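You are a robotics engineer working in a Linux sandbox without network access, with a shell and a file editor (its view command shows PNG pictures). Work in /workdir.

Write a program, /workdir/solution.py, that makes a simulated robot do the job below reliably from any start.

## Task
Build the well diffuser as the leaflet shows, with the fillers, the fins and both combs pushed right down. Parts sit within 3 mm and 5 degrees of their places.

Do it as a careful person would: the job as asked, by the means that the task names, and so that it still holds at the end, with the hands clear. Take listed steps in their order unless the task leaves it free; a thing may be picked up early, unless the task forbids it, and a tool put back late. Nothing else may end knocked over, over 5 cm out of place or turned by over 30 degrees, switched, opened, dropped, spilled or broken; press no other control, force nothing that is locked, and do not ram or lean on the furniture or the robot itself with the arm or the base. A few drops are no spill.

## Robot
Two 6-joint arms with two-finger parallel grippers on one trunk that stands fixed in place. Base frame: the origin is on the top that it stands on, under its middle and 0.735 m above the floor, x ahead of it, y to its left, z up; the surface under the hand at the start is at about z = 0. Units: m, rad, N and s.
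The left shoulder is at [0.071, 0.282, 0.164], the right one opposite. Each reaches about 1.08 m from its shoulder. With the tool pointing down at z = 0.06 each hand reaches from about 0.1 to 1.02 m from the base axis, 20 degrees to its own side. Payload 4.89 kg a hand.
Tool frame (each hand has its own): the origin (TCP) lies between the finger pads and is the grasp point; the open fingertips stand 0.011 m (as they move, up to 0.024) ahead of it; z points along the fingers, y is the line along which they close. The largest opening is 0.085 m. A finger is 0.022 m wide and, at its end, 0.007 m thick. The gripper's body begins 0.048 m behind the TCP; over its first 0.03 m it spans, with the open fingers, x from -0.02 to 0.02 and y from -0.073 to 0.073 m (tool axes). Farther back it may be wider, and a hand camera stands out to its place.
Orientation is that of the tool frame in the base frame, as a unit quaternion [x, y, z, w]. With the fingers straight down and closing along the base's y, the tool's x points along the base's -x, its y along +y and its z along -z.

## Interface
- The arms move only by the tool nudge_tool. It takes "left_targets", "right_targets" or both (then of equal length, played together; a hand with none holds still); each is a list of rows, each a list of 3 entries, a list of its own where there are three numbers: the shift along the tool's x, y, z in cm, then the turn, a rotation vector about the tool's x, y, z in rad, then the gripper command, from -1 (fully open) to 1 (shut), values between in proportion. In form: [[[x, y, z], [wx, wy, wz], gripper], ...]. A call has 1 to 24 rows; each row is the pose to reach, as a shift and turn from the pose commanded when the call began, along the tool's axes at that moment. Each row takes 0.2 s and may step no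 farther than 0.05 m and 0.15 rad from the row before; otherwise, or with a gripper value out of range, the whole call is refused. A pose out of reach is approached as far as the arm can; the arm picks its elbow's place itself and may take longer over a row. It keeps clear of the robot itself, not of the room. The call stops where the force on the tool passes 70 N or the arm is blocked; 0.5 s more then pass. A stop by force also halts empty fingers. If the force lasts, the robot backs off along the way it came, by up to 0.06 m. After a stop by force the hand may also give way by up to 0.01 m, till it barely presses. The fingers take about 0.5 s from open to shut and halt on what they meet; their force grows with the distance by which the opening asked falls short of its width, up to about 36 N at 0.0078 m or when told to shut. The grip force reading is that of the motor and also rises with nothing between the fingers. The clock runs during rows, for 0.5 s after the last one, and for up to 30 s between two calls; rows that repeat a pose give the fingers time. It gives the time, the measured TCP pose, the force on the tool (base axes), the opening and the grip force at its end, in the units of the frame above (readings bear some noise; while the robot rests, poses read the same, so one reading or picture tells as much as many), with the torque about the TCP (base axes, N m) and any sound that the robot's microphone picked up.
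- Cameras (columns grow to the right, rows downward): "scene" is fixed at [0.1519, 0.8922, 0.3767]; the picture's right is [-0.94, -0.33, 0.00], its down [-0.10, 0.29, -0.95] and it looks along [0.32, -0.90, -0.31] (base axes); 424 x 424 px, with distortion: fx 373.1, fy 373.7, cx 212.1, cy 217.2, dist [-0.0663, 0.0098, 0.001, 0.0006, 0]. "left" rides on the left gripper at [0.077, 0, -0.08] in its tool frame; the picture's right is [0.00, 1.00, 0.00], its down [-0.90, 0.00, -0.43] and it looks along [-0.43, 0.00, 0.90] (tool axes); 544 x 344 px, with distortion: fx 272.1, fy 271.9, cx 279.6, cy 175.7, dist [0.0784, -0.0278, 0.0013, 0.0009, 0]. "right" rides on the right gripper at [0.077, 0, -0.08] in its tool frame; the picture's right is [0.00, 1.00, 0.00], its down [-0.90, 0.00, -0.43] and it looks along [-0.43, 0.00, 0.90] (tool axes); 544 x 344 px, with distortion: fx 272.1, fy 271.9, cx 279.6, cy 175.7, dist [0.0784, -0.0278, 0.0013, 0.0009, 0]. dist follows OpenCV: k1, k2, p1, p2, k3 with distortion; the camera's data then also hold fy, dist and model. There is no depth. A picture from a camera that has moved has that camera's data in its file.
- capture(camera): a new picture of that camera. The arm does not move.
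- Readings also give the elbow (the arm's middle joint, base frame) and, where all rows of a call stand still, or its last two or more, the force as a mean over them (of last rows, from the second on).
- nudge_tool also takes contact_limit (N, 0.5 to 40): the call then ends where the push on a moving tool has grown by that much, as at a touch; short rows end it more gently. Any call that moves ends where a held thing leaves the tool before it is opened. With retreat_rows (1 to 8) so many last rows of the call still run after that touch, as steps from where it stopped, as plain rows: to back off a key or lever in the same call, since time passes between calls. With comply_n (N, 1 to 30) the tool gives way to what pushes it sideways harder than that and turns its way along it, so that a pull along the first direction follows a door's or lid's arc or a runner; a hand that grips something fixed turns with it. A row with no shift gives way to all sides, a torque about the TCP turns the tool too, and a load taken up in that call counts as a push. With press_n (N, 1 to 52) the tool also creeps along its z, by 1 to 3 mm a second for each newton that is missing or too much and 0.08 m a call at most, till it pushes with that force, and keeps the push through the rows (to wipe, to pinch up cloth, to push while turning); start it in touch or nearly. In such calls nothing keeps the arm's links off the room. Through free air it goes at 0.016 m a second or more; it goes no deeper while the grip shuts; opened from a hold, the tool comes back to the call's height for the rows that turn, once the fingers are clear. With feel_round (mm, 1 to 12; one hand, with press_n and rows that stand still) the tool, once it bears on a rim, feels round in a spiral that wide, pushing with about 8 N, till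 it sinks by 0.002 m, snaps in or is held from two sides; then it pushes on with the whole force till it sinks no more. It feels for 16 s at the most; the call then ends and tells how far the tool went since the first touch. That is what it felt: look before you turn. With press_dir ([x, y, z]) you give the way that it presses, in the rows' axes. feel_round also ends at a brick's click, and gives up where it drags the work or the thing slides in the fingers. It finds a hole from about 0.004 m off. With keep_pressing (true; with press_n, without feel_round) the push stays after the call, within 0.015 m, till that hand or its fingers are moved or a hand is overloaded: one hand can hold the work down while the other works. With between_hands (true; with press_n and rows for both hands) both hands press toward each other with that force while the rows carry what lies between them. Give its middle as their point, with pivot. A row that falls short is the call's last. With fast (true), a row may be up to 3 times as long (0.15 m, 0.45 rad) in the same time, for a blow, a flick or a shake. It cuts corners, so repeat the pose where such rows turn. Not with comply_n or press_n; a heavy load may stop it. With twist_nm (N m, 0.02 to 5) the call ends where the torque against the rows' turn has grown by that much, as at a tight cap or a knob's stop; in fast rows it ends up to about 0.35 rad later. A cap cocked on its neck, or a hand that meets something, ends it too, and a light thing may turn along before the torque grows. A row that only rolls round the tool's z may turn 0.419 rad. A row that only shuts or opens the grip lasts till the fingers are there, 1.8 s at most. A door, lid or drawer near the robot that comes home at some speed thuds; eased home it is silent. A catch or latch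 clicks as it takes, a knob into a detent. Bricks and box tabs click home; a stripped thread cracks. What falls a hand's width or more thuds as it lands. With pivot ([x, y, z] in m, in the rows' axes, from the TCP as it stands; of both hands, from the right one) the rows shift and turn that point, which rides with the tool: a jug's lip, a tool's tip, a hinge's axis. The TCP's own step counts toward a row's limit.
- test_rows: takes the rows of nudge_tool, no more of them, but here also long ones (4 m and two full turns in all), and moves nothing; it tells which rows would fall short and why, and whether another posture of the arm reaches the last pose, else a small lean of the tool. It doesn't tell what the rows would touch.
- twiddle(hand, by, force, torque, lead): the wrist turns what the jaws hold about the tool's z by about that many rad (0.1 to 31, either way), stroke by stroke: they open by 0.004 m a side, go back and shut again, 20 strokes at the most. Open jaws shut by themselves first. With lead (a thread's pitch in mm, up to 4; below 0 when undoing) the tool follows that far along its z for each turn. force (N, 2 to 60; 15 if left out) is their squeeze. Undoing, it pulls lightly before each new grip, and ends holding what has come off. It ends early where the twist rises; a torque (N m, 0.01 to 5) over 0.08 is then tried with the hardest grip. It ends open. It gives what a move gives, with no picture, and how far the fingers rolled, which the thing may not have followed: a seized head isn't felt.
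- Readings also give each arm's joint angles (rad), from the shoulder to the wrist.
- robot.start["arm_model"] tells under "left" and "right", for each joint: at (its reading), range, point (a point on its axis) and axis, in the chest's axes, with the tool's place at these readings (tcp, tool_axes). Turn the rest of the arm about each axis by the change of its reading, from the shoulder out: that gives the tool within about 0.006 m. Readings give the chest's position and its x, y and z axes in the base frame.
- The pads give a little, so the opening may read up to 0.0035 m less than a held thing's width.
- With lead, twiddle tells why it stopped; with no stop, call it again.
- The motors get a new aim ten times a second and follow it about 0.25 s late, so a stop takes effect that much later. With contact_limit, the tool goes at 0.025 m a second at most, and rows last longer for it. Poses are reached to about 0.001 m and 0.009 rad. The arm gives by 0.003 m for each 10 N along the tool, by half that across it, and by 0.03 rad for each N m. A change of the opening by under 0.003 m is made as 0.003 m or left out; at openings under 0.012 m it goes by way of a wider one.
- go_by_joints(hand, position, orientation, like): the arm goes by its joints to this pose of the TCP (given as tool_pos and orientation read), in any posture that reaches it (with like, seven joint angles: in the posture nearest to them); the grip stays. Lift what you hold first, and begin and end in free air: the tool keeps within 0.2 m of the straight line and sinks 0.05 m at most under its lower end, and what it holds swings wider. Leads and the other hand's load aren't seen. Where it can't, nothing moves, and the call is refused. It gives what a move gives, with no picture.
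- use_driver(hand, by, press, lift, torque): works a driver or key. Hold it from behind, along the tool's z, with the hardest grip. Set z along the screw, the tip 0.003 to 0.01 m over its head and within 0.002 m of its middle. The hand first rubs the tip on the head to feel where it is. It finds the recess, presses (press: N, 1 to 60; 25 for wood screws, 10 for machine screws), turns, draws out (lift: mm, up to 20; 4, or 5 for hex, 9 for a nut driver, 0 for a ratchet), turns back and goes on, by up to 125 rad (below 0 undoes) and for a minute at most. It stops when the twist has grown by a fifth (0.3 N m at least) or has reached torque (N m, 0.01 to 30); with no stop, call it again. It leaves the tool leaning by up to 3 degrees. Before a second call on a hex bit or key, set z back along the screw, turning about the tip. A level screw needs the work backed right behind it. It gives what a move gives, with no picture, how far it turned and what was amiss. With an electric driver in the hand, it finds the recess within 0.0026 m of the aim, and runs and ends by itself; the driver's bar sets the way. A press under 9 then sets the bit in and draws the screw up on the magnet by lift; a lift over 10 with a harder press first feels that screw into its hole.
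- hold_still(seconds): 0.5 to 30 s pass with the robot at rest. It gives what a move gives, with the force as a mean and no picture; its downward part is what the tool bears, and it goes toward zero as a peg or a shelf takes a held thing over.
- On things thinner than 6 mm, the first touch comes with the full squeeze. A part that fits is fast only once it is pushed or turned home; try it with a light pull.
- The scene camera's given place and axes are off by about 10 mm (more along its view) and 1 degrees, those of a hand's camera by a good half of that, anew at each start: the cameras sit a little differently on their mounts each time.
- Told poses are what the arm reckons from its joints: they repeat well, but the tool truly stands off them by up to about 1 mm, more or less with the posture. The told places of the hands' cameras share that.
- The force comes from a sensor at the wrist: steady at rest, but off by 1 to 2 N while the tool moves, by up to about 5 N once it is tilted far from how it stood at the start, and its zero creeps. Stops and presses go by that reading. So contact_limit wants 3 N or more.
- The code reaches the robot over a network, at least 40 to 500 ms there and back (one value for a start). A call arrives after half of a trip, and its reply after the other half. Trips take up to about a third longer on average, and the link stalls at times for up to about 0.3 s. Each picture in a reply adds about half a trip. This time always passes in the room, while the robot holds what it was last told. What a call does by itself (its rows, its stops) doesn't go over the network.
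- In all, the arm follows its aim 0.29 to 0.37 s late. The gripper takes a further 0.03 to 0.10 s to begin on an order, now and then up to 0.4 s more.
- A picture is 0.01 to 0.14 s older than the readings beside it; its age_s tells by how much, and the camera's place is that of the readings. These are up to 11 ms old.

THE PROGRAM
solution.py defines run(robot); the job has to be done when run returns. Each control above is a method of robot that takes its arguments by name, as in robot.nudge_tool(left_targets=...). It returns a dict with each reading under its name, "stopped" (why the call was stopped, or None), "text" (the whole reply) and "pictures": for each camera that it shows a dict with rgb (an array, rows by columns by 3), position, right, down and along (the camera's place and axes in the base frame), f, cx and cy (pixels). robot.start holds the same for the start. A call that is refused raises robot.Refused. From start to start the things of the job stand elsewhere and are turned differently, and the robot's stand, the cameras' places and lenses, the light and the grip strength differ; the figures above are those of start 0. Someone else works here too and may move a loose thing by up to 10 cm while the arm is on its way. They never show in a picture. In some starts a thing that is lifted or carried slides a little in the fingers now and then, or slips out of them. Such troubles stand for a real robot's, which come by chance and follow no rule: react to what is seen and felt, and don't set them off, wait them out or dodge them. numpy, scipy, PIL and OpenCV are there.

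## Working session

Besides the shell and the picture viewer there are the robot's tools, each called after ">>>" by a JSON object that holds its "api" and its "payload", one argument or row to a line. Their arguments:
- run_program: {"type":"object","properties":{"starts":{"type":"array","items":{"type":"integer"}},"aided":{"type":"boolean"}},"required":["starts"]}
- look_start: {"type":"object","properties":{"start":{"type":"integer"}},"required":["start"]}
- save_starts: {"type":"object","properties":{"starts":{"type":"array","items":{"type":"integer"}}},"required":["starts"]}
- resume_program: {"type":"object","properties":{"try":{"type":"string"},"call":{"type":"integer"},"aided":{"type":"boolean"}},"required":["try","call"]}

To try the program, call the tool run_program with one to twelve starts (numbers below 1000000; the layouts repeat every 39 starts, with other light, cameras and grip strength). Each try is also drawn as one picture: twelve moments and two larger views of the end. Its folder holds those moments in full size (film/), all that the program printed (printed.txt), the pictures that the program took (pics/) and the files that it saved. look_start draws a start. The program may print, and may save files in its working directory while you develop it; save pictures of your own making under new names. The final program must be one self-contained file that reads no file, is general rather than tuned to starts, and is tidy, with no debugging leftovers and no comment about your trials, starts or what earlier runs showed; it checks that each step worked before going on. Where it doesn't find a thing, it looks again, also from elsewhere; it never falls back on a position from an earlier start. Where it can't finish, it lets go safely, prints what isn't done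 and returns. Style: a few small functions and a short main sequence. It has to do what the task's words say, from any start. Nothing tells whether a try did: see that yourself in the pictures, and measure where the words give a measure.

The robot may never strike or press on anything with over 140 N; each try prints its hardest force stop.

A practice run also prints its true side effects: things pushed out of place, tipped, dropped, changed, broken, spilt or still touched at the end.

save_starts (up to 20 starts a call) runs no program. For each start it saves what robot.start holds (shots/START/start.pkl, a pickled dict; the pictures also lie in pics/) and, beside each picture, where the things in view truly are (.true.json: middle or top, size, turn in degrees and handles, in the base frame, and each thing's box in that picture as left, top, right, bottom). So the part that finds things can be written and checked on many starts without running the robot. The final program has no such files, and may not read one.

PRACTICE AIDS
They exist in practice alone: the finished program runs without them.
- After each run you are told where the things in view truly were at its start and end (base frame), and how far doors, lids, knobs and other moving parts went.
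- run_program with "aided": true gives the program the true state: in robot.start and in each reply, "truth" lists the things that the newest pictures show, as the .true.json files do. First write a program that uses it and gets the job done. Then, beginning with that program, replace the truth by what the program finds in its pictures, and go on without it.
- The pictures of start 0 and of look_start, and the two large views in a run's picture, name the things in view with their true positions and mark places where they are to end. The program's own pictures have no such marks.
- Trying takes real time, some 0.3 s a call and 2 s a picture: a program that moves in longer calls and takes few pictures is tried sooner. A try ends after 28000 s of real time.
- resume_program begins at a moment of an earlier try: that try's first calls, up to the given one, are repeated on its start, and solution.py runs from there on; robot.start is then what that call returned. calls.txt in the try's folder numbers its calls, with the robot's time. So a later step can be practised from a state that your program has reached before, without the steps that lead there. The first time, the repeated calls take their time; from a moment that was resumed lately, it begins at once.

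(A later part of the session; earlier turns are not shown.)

>>> {"api": "run_program", "payload": {
  "starts": [132,134,135,136,137,138,139,140,141,142,143,144]
}}

```text
start 132: the program ran to its end; ended at 879 s after 688 calls; force stops 0; side effects: none; picture: runs/061_start132/film.png
truly, at the start (base frame, m): grooved backboard middle [0.257, 0.029, 0.016], turned 161.0 degrees; low well filler middle [0.159, -0.159, 0.012], turned -117.0 degrees; low well filler middle [0.168, -0.247, 0.012], turned -84.0 degrees; middling well filler middle [0.396, -0.155, 0.018], turned -109.0 degrees; high well filler middle [0.424, -0.279, 0.024], turned -84.0 degrees; plywood fin middle [0.29, 0.388, 0.045], turned 12.0 degrees; plywood fin middle [0.296, 0.361, 0.045], turned 12.0 degrees; plywood fin middle [0.301, 0.333, 0.045], turned 12.0 degrees; plywood fin middle [0.307, 0.306, 0.045], turned 12.0 degrees; plywood fin middle [0.313, 0.278, 0.045], turned 12.0 degrees; plywood fin middle [0.318, 0.251, 0.045], turned 12.0 degrees; plywood fin middle [0.324, 0.224, 0.045], turned 12.0 degrees; plywood fin middle [0.33, 0.196, 0.045], turned 12.0 degrees; walnut comb middle [0.387, -0.419, 0.04], turned -14.0 degrees; walnut comb middle [0.378, -0.454, 0.04], turned -14.0 degrees; leaflet middle [0.575, 0.042, 0.133], turned -93.0 degrees
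truly, at the end (base frame, m): grooved backboard middle [0.257, 0.03, 0.016], turned 161.0 degrees; low well filler middle [0.353, -0.003, 0.03], turned -19.0 degrees; low well filler middle [0.16, 0.063, 0.03], turned -19.0 degrees; middling well filler middle [0.225, 0.041, 0.036], turned 161.0 degrees; middling well filler middle [0.289, 0.019, 0.036], turned -19.0 degrees; high well filler middle [0.257, 0.03, 0.042], turned -19.0 degrees; plywood fin middle [0.145, 0.07, 0.045], turned 71.0 degrees; plywood fin middle [0.177, 0.058, 0.045], turned -109.0 degrees; plywood fin middle [0.209, 0.047, 0.045], turned -109.0 degrees; plywood fin middle [0.241, 0.036, 0.045], turned -109.0 degrees; plywood fin middle [0.273, 0.025, 0.045], turned -109.0 degrees; plywood fin middle [0.305, 0.014, 0.045], turned -109.0 degrees; plywood fin middle [0.337, 0.003, 0.045], turned -109.0 degrees; plywood fin middle [0.369, -0.008, 0.045], turned -109.0 degrees; walnut comb middle [0.274, 0.082, 0.05], turned -19.0 degrees; walnut comb middle [0.24, -0.02, 0.05], turned -19.0 degrees

start 134: the program ran to its end; ended at 894 s after 674 calls; force stops 0; side effects: none; picture: runs/061_start134/film.png
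truly, at the start (base frame, m): grooved backboard middle [0.218, -0.068, 0.016], turned -150.0 degrees; low well filler middle [0.261, -0.237, 0.012], turned -85.0 degrees; low well filler middle [0.217, -0.34, 0.012], turned -105.0 degrees; middling well filler middle [0.111, -0.266, 0.018], turned -111.0 degrees; middling well filler middle [0.411, -0.275, 0.018], turned -82.0 degrees; high well filler middle [0.371, -0.373, 0.024], turned 64.0 degrees; plywood fin middle [0.4, 0.353, 0.045], turned -15.0 degrees; plywood fin middle [0.393, 0.325, 0.045], turned -15.0 degrees; plywood fin middle [0.386, 0.298, 0.045], turned -15.0 degrees; plywood fin middle [0.379, 0.271, 0.045], turned -15.0 degrees; plywood fin middle [0.372, 0.244, 0.045], turned -15.0 degrees; plywood fin middle [0.365, 0.217, 0.045], turned -15.0 degrees; plywood fin middle [0.357, 0.19, 0.045], turned -15.0 degrees; plywood fin middle [0.35, 0.163, 0.045], turned -15.0 degrees; walnut comb middle [0.343, -0.478, 0.04], turned -2.0 degrees; walnut comb middle [0.341, -0.514, 0.04], turned -2.0 degrees
truly, at the end (base frame, m): grooved backboard middle [0.217, -0.066, 0.016], turned -150.0 degrees; low well filler middle [0.129, -0.118, 0.03], turned 30.0 degrees; low well filler middle [0.305, -0.015, 0.03], turned 30.0 degrees; middling well filler middle [0.188, -0.083, 0.036], turned -150.0 degrees; middling well filler middle [0.247, -0.05, 0.036], turned 30.0 degrees; high well filler middle [0.217, -0.067, 0.042], turned -150.0 degrees; plywood fin middle [0.32, -0.007, 0.045], turned -60.0 degrees; plywood fin middle [0.29, -0.024, 0.045], turned -60.0 degrees; plywood fin middle [0.261, -0.041, 0.045], turned -60.0 degrees; plywood fin middle [0.232, -0.058, 0.045], turned -60.0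 degrees; plywood fin middle [0.202, -0.075, 0.045], turned -60.0 degrees; plywood fin middle [0.173, -0.092, 0.045], turned -60.0 degrees; plywood fin middle [0.144, -0.11, 0.045], turned -60.0 degrees; plywood fin middle [0.114, -0.127, 0.045], turned -60.0 degrees; walnut comb middle [0.244, -0.113, 0.05], turned 30.0 degrees; walnut comb middle [0.19, -0.02, 0.05], turned 30.0 degrees

start 135: the program ran to its end; ended at 961 s after 682 calls; force stops 0; side effects: none; picture: runs/061_start135/film.png
truly, at the start (base frame, m): grooved backboard middle [0.289, 0.098, 0.016], turned 19.0 degrees; low well filler middle [0.212, -0.071, 0.012], turned -87.0 degrees; low well filler middle [0.223, -0.152, 0.012], turned -118.0 degrees; middling well filler middle [0.212, -0.24, 0.018], turned -93.0 degrees; middling well filler middle [0.382, -0.135, 0.018], turned 2.0 degrees; high well filler middle [0.5, -0.214, 0.024], turned -84.0 degrees; plywood fin middle [0.336, 0.515, 0.045], turned 7.0 degrees; plywood fin middle [0.34, 0.487, 0.045], turned 7.0 degrees; plywood fin middle [0.343, 0.459, 0.045], turned 7.0 degrees; plywood fin middle [0.347, 0.432, 0.045], turned 7.0 degrees; plywood fin middle [0.35, 0.404, 0.045], turned 7.0 degrees; plywood fin middle [0.354, 0.376, 0.045], turned 7.0 degrees; plywood fin middle [0.357, 0.348, 0.045], turned 7.0 degrees; plywood fin middle [0.361, 0.321, 0.045], turned 7.0 degrees; walnut comb middle [0.442, -0.27, 0.04], turned -4.0 degrees; walnut comb middle [0.44, -0.306, 0.04], turned -4.0 degrees
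truly, at the end (base frame, m): grooved backboard middle [0.29, 0.099, 0.016], turned 19.0 degrees; low well filler middle [0.193, 0.065, 0.03], turned 19.0 degrees; low well filler middle [0.386, 0.132, 0.03], turned 19.0 degrees; middling well filler middle [0.322, 0.109, 0.036], turned 19.0 degrees; middling well filler middle [0.257, 0.087, 0.036], turned 19.0 degrees; high well filler middle [0.289, 0.098, 0.042], turned 19.0 degrees; plywood fin middle [0.402, 0.138, 0.045], turned -71.0 degrees; plywood fin middle [0.37, 0.126, 0.045], turned -71.0 degrees; plywood fin middle [0.338, 0.115, 0.045], turned -71.0 degrees; plywood fin middle [0.306, 0.104, 0.045], turned -71.0 degrees; plywood fin middle [0.273, 0.093, 0.045], turned -71.0 degrees; plywood fin middle [0.241, 0.082, 0.045], turned -71.0 degrees; plywood fin middle [0.209, 0.071, 0.045], turned -71.0 degrees; plywood fin middle [0.177, 0.06, 0.045], turned -71.0 degrees; walnut comb middle [0.307, 0.047, 0.05], turned 19.0 degrees; walnut comb middle [0.272, 0.149, 0.05], turned 19.0 degrees

start 136: the program ran to its end; ended at 838 s after 655 calls; force stops 0; side effects: none; picture: runs/061_start136/film.png
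truly, at the start (base frame, m): grooved backboard middle [0.344, -0.523, 0.016], turned 90.0 degrees; low well filler middle [0.087, -0.595, 0.012], turned -90.0 degrees; low well filler middle [0.137, -0.697, 0.012], turned -131.0 degrees; middling well filler middle [0.076, -0.807, 0.018], turned -90.0 degrees; middling well filler middle [0.33, -0.761, 0.018], turned -107.0 degrees; high well filler middle [0.349, -0.825, 0.024], turned -82.0 degrees; plywood fin middle [0.247, -0.091, 0.045], turned 0.0 degrees; plywood fin middle [0.247, -0.119, 0.045], turned 0.0 degrees; plywood fin middle [0.247, -0.147, 0.045], turned 0.0 degrees; plywood fin middle [0.247, -0.175, 0.045], turned 0.0 degrees; plywood fin middle [0.246, -0.203, 0.045], turned 0.0 degrees; plywood fin middle [0.246, -0.231, 0.045], turned 0.0 degrees; plywood fin middle [0.246, -0.259, 0.045], turned 0.0 degrees; plywood fin middle [0.246, -0.287, 0.045], turned 0.0 degrees; walnut comb middle [0.109, -0.905, 0.04], turned -7.0 degrees; walnut comb middle [0.105, -0.941, 0.04], turned -7.0 degrees
truly, at the end (base frame, m): grooved backboard middle [0.338, -0.523, 0.016], turned 90.0 degrees; low well filler middle [0.339, -0.625, 0.03], turned -89.0 degrees; low well filler middle [0.338, -0.421, 0.03], turned -89.0 degrees; middling well filler middle [0.338, -0.489, 0.036], turned 90.0 degrees; middling well filler middle [0.339, -0.557, 0.036], turned -89.0 degrees; high well filler middle [0.339, -0.523, 0.042], turned -90.0 degrees; plywood fin middle [0.338, -0.404, 0.045], turned 0.0 degrees; plywood fin middle [0.338, -0.438, 0.045], turned 0.0 degrees; plywood fin middle [0.338, -0.472, 0.045], turned 0.0 degrees; plywood fin middle [0.338, -0.506, 0.045], turned 0.0 degrees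; plywood fin middle [0.339, -0.54, 0.045], turned 0.0 degrees; plywood fin middle [0.339, -0.574, 0.045], turned 0.0 degrees; plywood fin middle [0.339, -0.608, 0.045], turned 0.0 degrees; plywood fin middle [0.339, -0.642, 0.045], turned 0.0 degrees; walnut comb middle [0.392, -0.522, 0.05], turned 90.0 degrees; walnut comb middle [0.284, -0.523, 0.05], turned 90.0 degrees

start 137: the program ran to its end; ended at 815 s after 601 calls; force stops 0; side effects: none; picture: runs/061_start137/film.png
truly, at the start (base frame, m): grooved backboard middle [0.312, 0.107, 0.016], turned -3.0 degrees; low well filler middle [0.263, -0.057, 0.012], turned 33.0 degrees; low well filler middle [0.301, -0.157, 0.012], turned -90.0 degrees; middling well filler middle [0.145, -0.161, 0.018], turned -77.0 degrees; middling well filler middle [0.427, -0.12, 0.018], turned -75.0 degrees; high well filler middle [0.421, -0.231, 0.024], turned 131.0 degrees; plywood fin middle [0.29, 0.48, 0.045], turned 21.0 degrees; plywood fin middle [0.3, 0.454, 0.045], turned 21.0 degrees; plywood fin middle [0.309, 0.428, 0.045], turned 21.0 degrees; plywood fin middle [0.319, 0.402, 0.045], turned 21.0 degrees; plywood fin middle [0.329, 0.375, 0.045], turned 21.0 degrees; plywood fin middle [0.339, 0.349, 0.045], turned 21.0 degrees; plywood fin middle [0.349, 0.323, 0.045], turned 21.0 degrees; plywood fin middle [0.359, 0.297, 0.045], turned 21.0 degrees; walnut comb middle [0.294, -0.331, 0.04], turned 1.0 degrees; walnut comb middle [0.295, -0.367, 0.04], turned 1.0 degrees
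truly, at the end (base frame, m): grooved backboard middle [0.317, 0.106, 0.016], turned -3.0 degrees; low well filler middle [0.419, 0.101, 0.03], turned -3.0 degrees; low well filler middle [0.215, 0.111, 0.03], turned -3.0 degrees; middling well filler middle [0.283, 0.108, 0.036], turned -3.0 degrees; middling well filler middle [0.351, 0.105, 0.036], turned -3.0 degrees; high well filler middle [0.317, 0.106, 0.042], turned 177.0 degrees; plywood fin middle [0.196, 0.112, 0.045], turned -93.0 degrees; plywood fin middle [0.232, 0.11, 0.045], turned -93.0 degrees; plywood fin middle [0.266, 0.109, 0.045], turned -93.0 degrees; plywood fin middle [0.3, 0.107, 0.045], turned -93.0 degrees; plywood fin middle [0.334, 0.106, 0.045], turned -93.0 degrees; plywood fin middle [0.367, 0.104, 0.054], turned -93.0 degrees; plywood fin middle [0.4, 0.102, 0.045], turned -93.0 degrees; plywood fin middle [0.436, 0.1, 0.045], turned -93.0 degrees; walnut comb middle [0.318, 0.18, 0.05], turned 177.0 degrees; walnut comb middle [0.295, -0.367, 0.04], turned 1.0 degrees
Not finished: a comb does not go in. Still to go in: comb, comb

start 138: the program ran to its end; ended at 834 s after 642 calls; force stops 0; side effects: none; picture: runs/061_start138/film.png
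truly, at the start (base frame, m): grooved backboard middle [0.31, 0.015, 0.016], turned 20.0 degrees; low well filler middle [0.288, -0.139, 0.012], turned -88.0 degrees; low well filler middle [0.253, -0.199, 0.012], turned -96.0 degrees; middling well filler middle [0.256, -0.272, 0.018], turned -109.0 degrees; middling well filler middle [0.423, -0.158, 0.018], turned -113.0 degrees; high well filler middle [0.401, -0.281, 0.024], turned -99.0 degrees; plywood fin middle [0.474, 0.401, 0.045], turned -12.0 degrees; plywood fin middle [0.469, 0.373, 0.045], turned -12.0 degrees; plywood fin middle [0.463, 0.346, 0.045], turned -12.0 degrees; plywood fin middle [0.458, 0.318, 0.045], turned -12.0 degrees; plywood fin middle [0.452, 0.291, 0.045], turned -12.0 degrees; plywood fin middle [0.447, 0.264, 0.045], turned -12.0 degrees; plywood fin middle [0.441, 0.236, 0.045], turned -12.0 degrees; plywood fin middle [0.435, 0.209, 0.045], turned -12.0 degrees; walnut comb middle [0.463, -0.363, 0.04], turned 9.0 degrees; walnut comb middle [0.469, -0.399, 0.04], turned 9.0 degrees
truly, at the end (base frame, m): grooved backboard middle [0.307, 0.022, 0.016], turned 20.0 degrees; low well filler middle [0.211, -0.013, 0.03], turned 20.0 degrees; low well filler middle [0.402, 0.057, 0.03], turned 20.0 degrees; middling well filler middle [0.338, 0.034, 0.036], turned 20.0 degrees; middling well filler middle [0.275, 0.01, 0.036], turned 20.0 degrees; high well filler middle [0.306, 0.022, 0.042], turned 20.0 degrees; plywood fin middle [0.418, 0.063, 0.045], turned -70.0 degrees; plywood fin middle [0.386, 0.052, 0.045], turned -70.0 degrees; plywood fin middle [0.354, 0.04, 0.045], turned -70.0 degrees; plywood fin middle [0.322, 0.028, 0.045], turned -70.0 degrees;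 plywood fin middle [0.29, 0.017, 0.045], turned -70.0 degrees; plywood fin middle [0.258, 0.005, 0.045], turned -70.0 degrees; plywood fin middle [0.226, -0.006, 0.045], turned -70.0 degrees; plywood fin middle [0.194, -0.018, 0.045], turned -70.0 degrees; walnut comb middle [0.324, -0.028, 0.05], turned 20.0 degrees; walnut comb middle [0.287, 0.074, 0.05], turned 20.0 degrees

start 139: the program ran to its end; ended at 937 s after 683 calls; force stops 0; side effects: none; picture: runs/061_start139/film.png
truly, at the start (base frame, m): grooved backboard middle [0.347, 0.075, 0.016], turned -88.0 degrees; low well filler middle [0.212, 0.078, 0.012], turned 2.0 degrees; low well filler middle [0.146, -0.099, 0.012], turned -103.0 degrees; middling well filler middle [0.316, -0.227, 0.018], turned -82.0 degrees; middling well filler middle [0.381, -0.121, 0.018], turned -92.0 degrees; high well filler middle [0.456, -0.176, 0.024], turned -94.0 degrees; plywood fin middle [0.338, 0.513, 0.045], turned 12.0 degrees; plywood fin middle [0.344, 0.486, 0.045], turned 12.0 degrees; plywood fin middle [0.35, 0.459, 0.045], turned 12.0 degrees; plywood fin middle [0.355, 0.431, 0.045], turned 12.0 degrees; plywood fin middle [0.361, 0.404, 0.045], turned 12.0 degrees; plywood fin middle [0.367, 0.376, 0.045], turned 12.0 degrees; plywood fin middle [0.372, 0.349, 0.045], turned 12.0 degrees; plywood fin middle [0.378, 0.322, 0.045], turned 12.0 degrees; walnut comb middle [0.215, -0.3, 0.04], turned -10.0 degrees; walnut comb middle [0.209, -0.335, 0.04], turned -10.0 degrees
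truly, at the end (base frame, m): grooved backboard middle [0.34, 0.075, 0.016], turned -88.0 degrees; low well filler middle [0.345, -0.027, 0.03], turned 92.0 degrees; low well filler middle [0.337, 0.177, 0.03], turned -88.0 degrees; middling well filler middle [0.34, 0.109, 0.036], turned -88.0 degrees; middling well filler middle [0.342, 0.041, 0.036], turned -88.0 degrees; high well filler middle [0.341, 0.075, 0.042], turned -88.0 degrees; plywood fin middle [0.336, 0.194, 0.045], turned 2.0 degrees; plywood fin middle [0.338, 0.16, 0.045], turned 2.0 degrees; plywood fin middle [0.339, 0.126, 0.045], turned 2.0 degrees; plywood fin middle [0.34, 0.092, 0.045], turned 2.0 degrees; plywood fin middle [0.341, 0.058, 0.045], turned 2.0 degrees; plywood fin middle [0.342, 0.024, 0.045], turned 2.0 degrees; plywood fin middle [0.344, -0.01, 0.045], turned 2.0 degrees; plywood fin middle [0.345, -0.044, 0.045], turned 2.0 degrees; walnut comb middle [0.394, 0.078, 0.05], turned -88.0 degrees; walnut comb middle [0.286, 0.074, 0.05], turned 92.0 degrees

start 140: the program ran to its end; ended at 993 s after 642 calls; force stops 0; side effects: none; picture: runs/061_start140/film.png
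truly, at the start (base frame, m): grooved backboard middle [0.266, 0.123, 0.016], turned -166.0 degrees; low well filler middle [0.244, -0.029, 0.012], turned 98.0 degrees; low well filler middle [0.291, -0.143, 0.012], turned -81.0 degrees; middling well filler middle [0.318, -0.225, 0.018], turned -106.0 degrees; middling well filler middle [0.391, -0.076, 0.018], turned -13.0 degrees; high well filler middle [0.43, -0.205, 0.024], turned 26.0 degrees; plywood fin middle [0.448, 0.496, 0.045], turned 3.0 degrees; plywood fin middle [0.45, 0.468, 0.045], turned 3.0 degrees; plywood fin middle [0.451, 0.44, 0.045], turned 3.0 degrees; plywood fin middle [0.453, 0.412, 0.045], turned 3.0 degrees; plywood fin middle [0.455, 0.384, 0.045], turned 3.0 degrees; plywood fin middle [0.457, 0.356, 0.045], turned 3.0 degrees; plywood fin middle [0.458, 0.328, 0.045], turned 3.0 degrees; plywood fin middle [0.46, 0.301, 0.045], turned 3.0 degrees; walnut comb middle [0.293, -0.33, 0.04], turned -19.0 degrees; walnut comb middle [0.282, -0.364, 0.04], turned -19.0 degrees
truly, at the end (base frame, m): grooved backboard middle [0.265, 0.128, 0.016], turned -166.0 degrees; low well filler middle [0.166, 0.103, 0.03], turned 14.0 degrees; low well filler middle [0.364, 0.153, 0.03], turned 14.0 degrees; middling well filler middle [0.298, 0.136, 0.036], turned 14.0 degrees; middling well filler middle [0.232, 0.12, 0.036], turned 14.0 degrees; high well filler middle [0.265, 0.128, 0.042], turned -166.0 degrees; plywood fin middle [0.381, 0.157, 0.045], turned -76.0 degrees; plywood fin middle [0.348, 0.149, 0.045], turned -76.0 degrees; plywood fin middle [0.315, 0.141, 0.045], turned -76.0 degrees; plywood fin middle [0.282, 0.132, 0.045], turned -76.0 degrees; plywood fin middle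 [0.249, 0.124, 0.045], turned -76.0 degrees; plywood fin middle [0.216, 0.116, 0.045], turned -76.0 degrees; plywood fin middle [0.183, 0.108, 0.045], turned -76.0 degrees; plywood fin middle [0.15, 0.099, 0.045], turned -76.0 degrees; walnut comb middle [0.278, 0.076, 0.05], turned 14.0 degrees; walnut comb middle [0.252, 0.181, 0.05], turned 14.0 degrees

start 141: the program ran to its end; ended at 1025 s after 706 calls; force stops 0; side effects: none; picture: runs/061_start141/film.png
truly, at the start (base frame, m): grooved backboard middle [0.307, 0.043, 0.016], turned 97.0 degrees; low well filler middle [0.226, -0.142, 0.012], turned -94.0 degrees; low well filler middle [0.099, -0.107, 0.012], turned -130.0 degrees; middling well filler middle [0.098, -0.249, 0.018], turned -102.0 degrees; middling well filler middle [0.41, -0.166, 0.018], turned -78.0 degrees; high well filler middle [0.403, -0.253, 0.024], turned -98.0 degrees; plywood fin middle [0.28, 0.457, 0.045], turned -3.0 degrees; plywood fin middle [0.279, 0.429, 0.045], turned -3.0 degrees; plywood fin middle [0.278, 0.401, 0.045], turned -3.0 degrees; plywood fin middle [0.276, 0.373, 0.045], turned -3.0 degrees; plywood fin middle [0.275, 0.345, 0.045], turned -3.0 degrees; plywood fin middle [0.274, 0.317, 0.045], turned -3.0 degrees; plywood fin middle [0.272, 0.289, 0.045], turned -3.0 degrees; plywood fin middle [0.271, 0.261, 0.045], turned -3.0 degrees; walnut comb middle [0.307, -0.357, 0.04], turned -1.0 degrees; walnut comb middle [0.307, -0.393, 0.04], turned -1.0 degrees
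truly, at the end (base frame, m): grooved backboard middle [0.297, 0.043, 0.016], turned 97.0 degrees; low well filler middle [0.31, -0.059, 0.03], turned -83.0 degrees; low well filler middle [0.286, 0.144, 0.03], turned 97.0 degrees; middling well filler middle [0.293, 0.077, 0.036], turned -83.0 degrees; middling well filler middle [0.302, 0.009, 0.036], turned -83.0 degrees; high well filler middle [0.298, 0.042, 0.042], turned -83.0 degrees; plywood fin middle [0.283, 0.161, 0.045], turned 7.0 degrees; plywood fin middle [0.287, 0.127, 0.045], turned -173.0 degrees; plywood fin middle [0.292, 0.093, 0.045], turned 7.0 degrees; plywood fin middle [0.296, 0.06, 0.045], turned -173.0 degrees; plywood fin middle [0.3, 0.026, 0.045], turned -173.0 degrees; plywood fin middle [0.304, -0.008, 0.045], turned -173.0 degrees; plywood fin middle [0.308, -0.042, 0.045], turned 7.0 degrees; plywood fin middle [0.312, -0.076, 0.045], turned 7.0 degrees; walnut comb middle [0.351, 0.049, 0.05], turned -83.0 degrees; walnut comb middle [0.244, 0.036, 0.05], turned -83.0 degrees

start 142: the program ran to its end; ended at 1122 s after 669 calls; force stops 0; side effects: none; picture: runs/061_start142/film.png
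truly, at the start (base frame, m): grooved backboard middle [0.236, 0.053, 0.016], turned 23.0 degrees; low well filler middle [0.213, -0.126, 0.012], turned -88.0 degrees; low well filler middle [0.295, -0.216, 0.012], turned -90.0 degrees; middling well filler middle [0.235, -0.271, 0.018], turned -101.0 degrees; middling well filler middle [0.349, -0.12, 0.018], turned -72.0 degrees; high well filler middle [0.439, -0.237, 0.024], turned -105.0 degrees; plywood fin middle [0.429, 0.424, 0.045], turned -4.0 degrees; plywood fin middle [0.427, 0.396, 0.045], turned -4.0 degrees; plywood fin middle [0.425, 0.368, 0.045], turned -4.0 degrees; plywood fin middle [0.423, 0.34, 0.045], turned -4.0 degrees; plywood fin middle [0.421, 0.312, 0.045], turned -4.0 degrees; plywood fin middle [0.418, 0.284, 0.045], turned -4.0 degrees; plywood fin middle [0.416, 0.256, 0.045], turned -4.0 degrees; plywood fin middle [0.414, 0.229, 0.045], turned -4.0 degrees; walnut comb middle [0.327, -0.344, 0.04], turned 3.0 degrees; walnut comb middle [0.33, -0.38, 0.04], turned 3.0 degrees
truly, at the end (base frame, m): grooved backboard middle [0.234, 0.057, 0.016], turned 23.0 degrees; low well filler middle [0.14, 0.017, 0.03], turned 23.0 degrees; low well filler middle [0.328, 0.096, 0.03], turned 23.0 degrees; middling well filler middle [0.266, 0.069, 0.036], turned 23.0 degrees; middling well filler middle [0.203, 0.043, 0.036], turned 23.0 degrees; high well filler middle [0.234, 0.056, 0.042], turned 23.0 degrees; plywood fin middle [0.344, 0.103, 0.045], turned -67.0 degrees; plywood fin middle [0.312, 0.09, 0.045], turned -67.0 degrees; plywood fin middle [0.281, 0.077, 0.045], turned -67.0 degrees; plywood fin middle [0.25, 0.064, 0.045], turned -67.0 degrees; plywood fin middle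 [0.219, 0.05, 0.045], turned -67.0 degrees; plywood fin middle [0.187, 0.037, 0.045], turned -67.0 degrees; plywood fin middle [0.156, 0.024, 0.045], turned -67.0 degrees; plywood fin middle [0.125, 0.01, 0.045], turned -67.0 degrees; walnut comb middle [0.255, 0.007, 0.05], turned -157.0 degrees; walnut comb middle [0.213, 0.106, 0.05], turned -157.0 degrees

start 143: the simulator could not run this start; take another

start 144: the program ran to its end; ended at 1033 s after 666 calls; force stops 0; side effects: none; picture: runs/061_start144/film.png
truly, at the start (base frame, m): grooved backboard middle [0.214, 0.072, 0.016], turned -13.0 degrees; low well filler middle [0.265, -0.082, 0.012], turned -91.0 degrees; low well filler middle [0.133, -0.095, 0.012], turned -121.0 degrees; middling well filler middle [0.11, -0.213, 0.018], turned -97.0 degrees; middling well filler middle [0.377, -0.139, 0.018], turned 104.0 degrees; high well filler middle [0.297, -0.213, 0.024], turned -99.0 degrees; plywood fin middle [0.314, 0.492, 0.045], turned -10.0 degrees; plywood fin middle [0.309, 0.464, 0.045], turned -10.0 degrees; plywood fin middle [0.304, 0.437, 0.045], turned -10.0 degrees; plywood fin middle [0.299, 0.409, 0.045], turned -10.0 degrees; plywood fin middle [0.294, 0.382, 0.045], turned -10.0 degrees; plywood fin middle [0.289, 0.354, 0.045], turned -10.0 degrees; plywood fin middle [0.284, 0.327, 0.045], turned -10.0 degrees; plywood fin middle [0.279, 0.299, 0.045], turned -10.0 degrees; walnut comb middle [0.311, -0.325, 0.04], turned -29.0 degrees; walnut comb middle [0.293, -0.356, 0.04], turned -29.0 degrees
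truly, at the end (base frame, m): grooved backboard middle [0.214, 0.072, 0.016], turned -13.0 degrees; low well filler middle [0.313, 0.049, 0.03], turned -13.0 degrees; low well filler middle [0.114, 0.094, 0.03], turned -13.0 degrees; middling well filler middle [0.18, 0.08, 0.036], turned -13.0 degrees; middling well filler middle [0.247, 0.064, 0.036], turned 167.0 degrees; high well filler middle [0.214, 0.072, 0.042], turned -13.0 degrees; plywood fin middle [0.097, 0.098, 0.045], turned -103.0 degrees; plywood fin middle [0.131, 0.091, 0.045], turned -103.0 degrees; plywood fin middle [0.164, 0.083, 0.045], turned -103.0 degrees; plywood fin middle [0.197, 0.076, 0.045], turned -103.0 degrees; plywood fin middle [0.23, 0.068, 0.045], turned -103.0 degrees; plywood fin middle [0.263, 0.061, 0.045], turned -103.0 degrees; plywood fin middle [0.296, 0.053, 0.045], turned -103.0 degrees; plywood fin middle [0.33, 0.045, 0.045], turned -103.0 degrees; walnut comb middle [0.225, 0.125, 0.05], turned -13.0 degrees; walnut comb middle [0.201, 0.02, 0.05], turned -13.0 degrees
```

```bash
cd /workdir && python3 dev/g.py 061
```

```text
061_start132 takes 15 ends>=0.68 seat [1.22 1.8  1.8  0.81 0.89] board>=0.77 inhand  arms rrrlrllllllllrr 
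061_start134 takes 15 ends>=0.70 seat [1.13 1.5  1.2  0.81 0.9 ] board>=0.64 inhand  arms rrlrrllllllllrr 
061_start135 takes 16 ends>=0.58 seat [0.83 1.3  2.4  0.81 0.9 ] board>=0.67 inhand  arms rrrrrlllllllllrr 
     [280] TEXT stopped in row 3 (left hand): the held thing left the tool; the commanded pose is now the measured one
     [280] DROPPED fin [0.338 0.373 0.111]
     [306] stray 0.873 [0.352 0.374 0.045] [-0. 0.002 1. ]
061_start136 takes 15 ends>=0.66 seat [1.02 0.68 1.3  0.77 0.95] board>=0.74 inhand  arms rrrrrrrrrrrrrrr 
     [72] felt False off [-1.1 -0.3 -3.8] [ 0.8 -1.8 0.2]
061_start137 takes 14 ends>=0.60 seat [2.11 1.3  1.3  0.79 0.89] board>=0.52 inhand  arms rrrrrllllllllr Not finished: a comb does not go in. Still to go in: comb, comb
     [551] felt False off [-5.5 0. 16.8] [-0.1 0.9 1.9]
     [574] felt False off [ 2.5 -3.2 21.1] [0. 0.3 2.8]
061_start138 takes 15 ends>=0.70 seat [1.52 1.4  3.   0.83 0.91] board>=0.70 inhand  arms rrrrrllllllllrr 
061_start139 takes 15 ends>=0.71 seat [1.31 1.6  1.9  0.81 0.94] board>=0.73 inhand  arms lrrrrllllllllll 
061_start140 takes 15 ends>=0.67 seat [1.06 1.1  1.3  0.75 0.9 ] board>=0.71 inhand  arms lrrrrllllllllrl 
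061_start141 takes 15 ends>=0.70 seat [2.25 1.8  1.5  0.81 0.92] board>=0.61 inhand  arms rrrlrllllllllrr 
     [68] felt False off [-0.1 0.3 -2. ] [1.4 0.8 3.4]
061_start142 takes 16 ends>=0.69 seat [1.32 0.97 1.1  0.79 0.92] board>=0.63 inhand  arms rrrrrrllllllllrr 
     [107] pinch False [ -0.2 0.6 -12.6] [ 0.5 -0.5 1.2]
061_start144 takes 15 ends>=0.76 seat [1.26 2.2  2.6  0.79 0.94] board>=0.70 inhand  arms rrrrrllllllllrl 
```

```bash
cd /workdir; ls; ls dev | head -100; wc -l src/*; ls tries 2>/dev/null | tail -30
```

```text
__pycache__
dev
pics
runs
shots
solution.py
src
start0
base.txt
build.sh
cal1.py
col.py
col2.py
core.py
d.sh
e.py
e1.py
g.py
held.pkl
held.py
inject.py
lay.py
layouts.py
lib0.py
lib1.py
lm.py
m.png
m2.png
m_left.png
m_right.png
mont.py
mounts.pkl
n.sh
new.txt
new2.txt
post.py
pr.sh
q.py
replay.py
resume.py
s.sh
sb.pkl
sb.py
seat
st.pkl
st.py
strays
strip.py
sub.py
t1.py
t10.py
t11.py
t12.py
t13.py
t14.py
t15.py
t2.py
t20.py
t21.py
t22.py
t23.py
t24.py
t25.py
t26.py
t27.py
t28.py
t29.py
t3.py
t30.py
t31.py
t32.py
t33.pkl
t33.py
t34.py
t35.py
t36.py
t37.py
t38.py
t39.py
t4.py
t5.py
t6.py
t7.py
t8.py
t9.py
trace.py
tv.pkl
tv.py
tv2.py
tv3.py
tv4.py
x1.py
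x2.py
x3.py
x4.py
x5.py
   64 src/a_base.py
  239 src/b_vision.py
  278 src/c_things.py
  102 src/c_ustrays.py
  224 src/d_arm.py
  299 src/e_bench.py
  422 src/f_job.py
 1628 total
```

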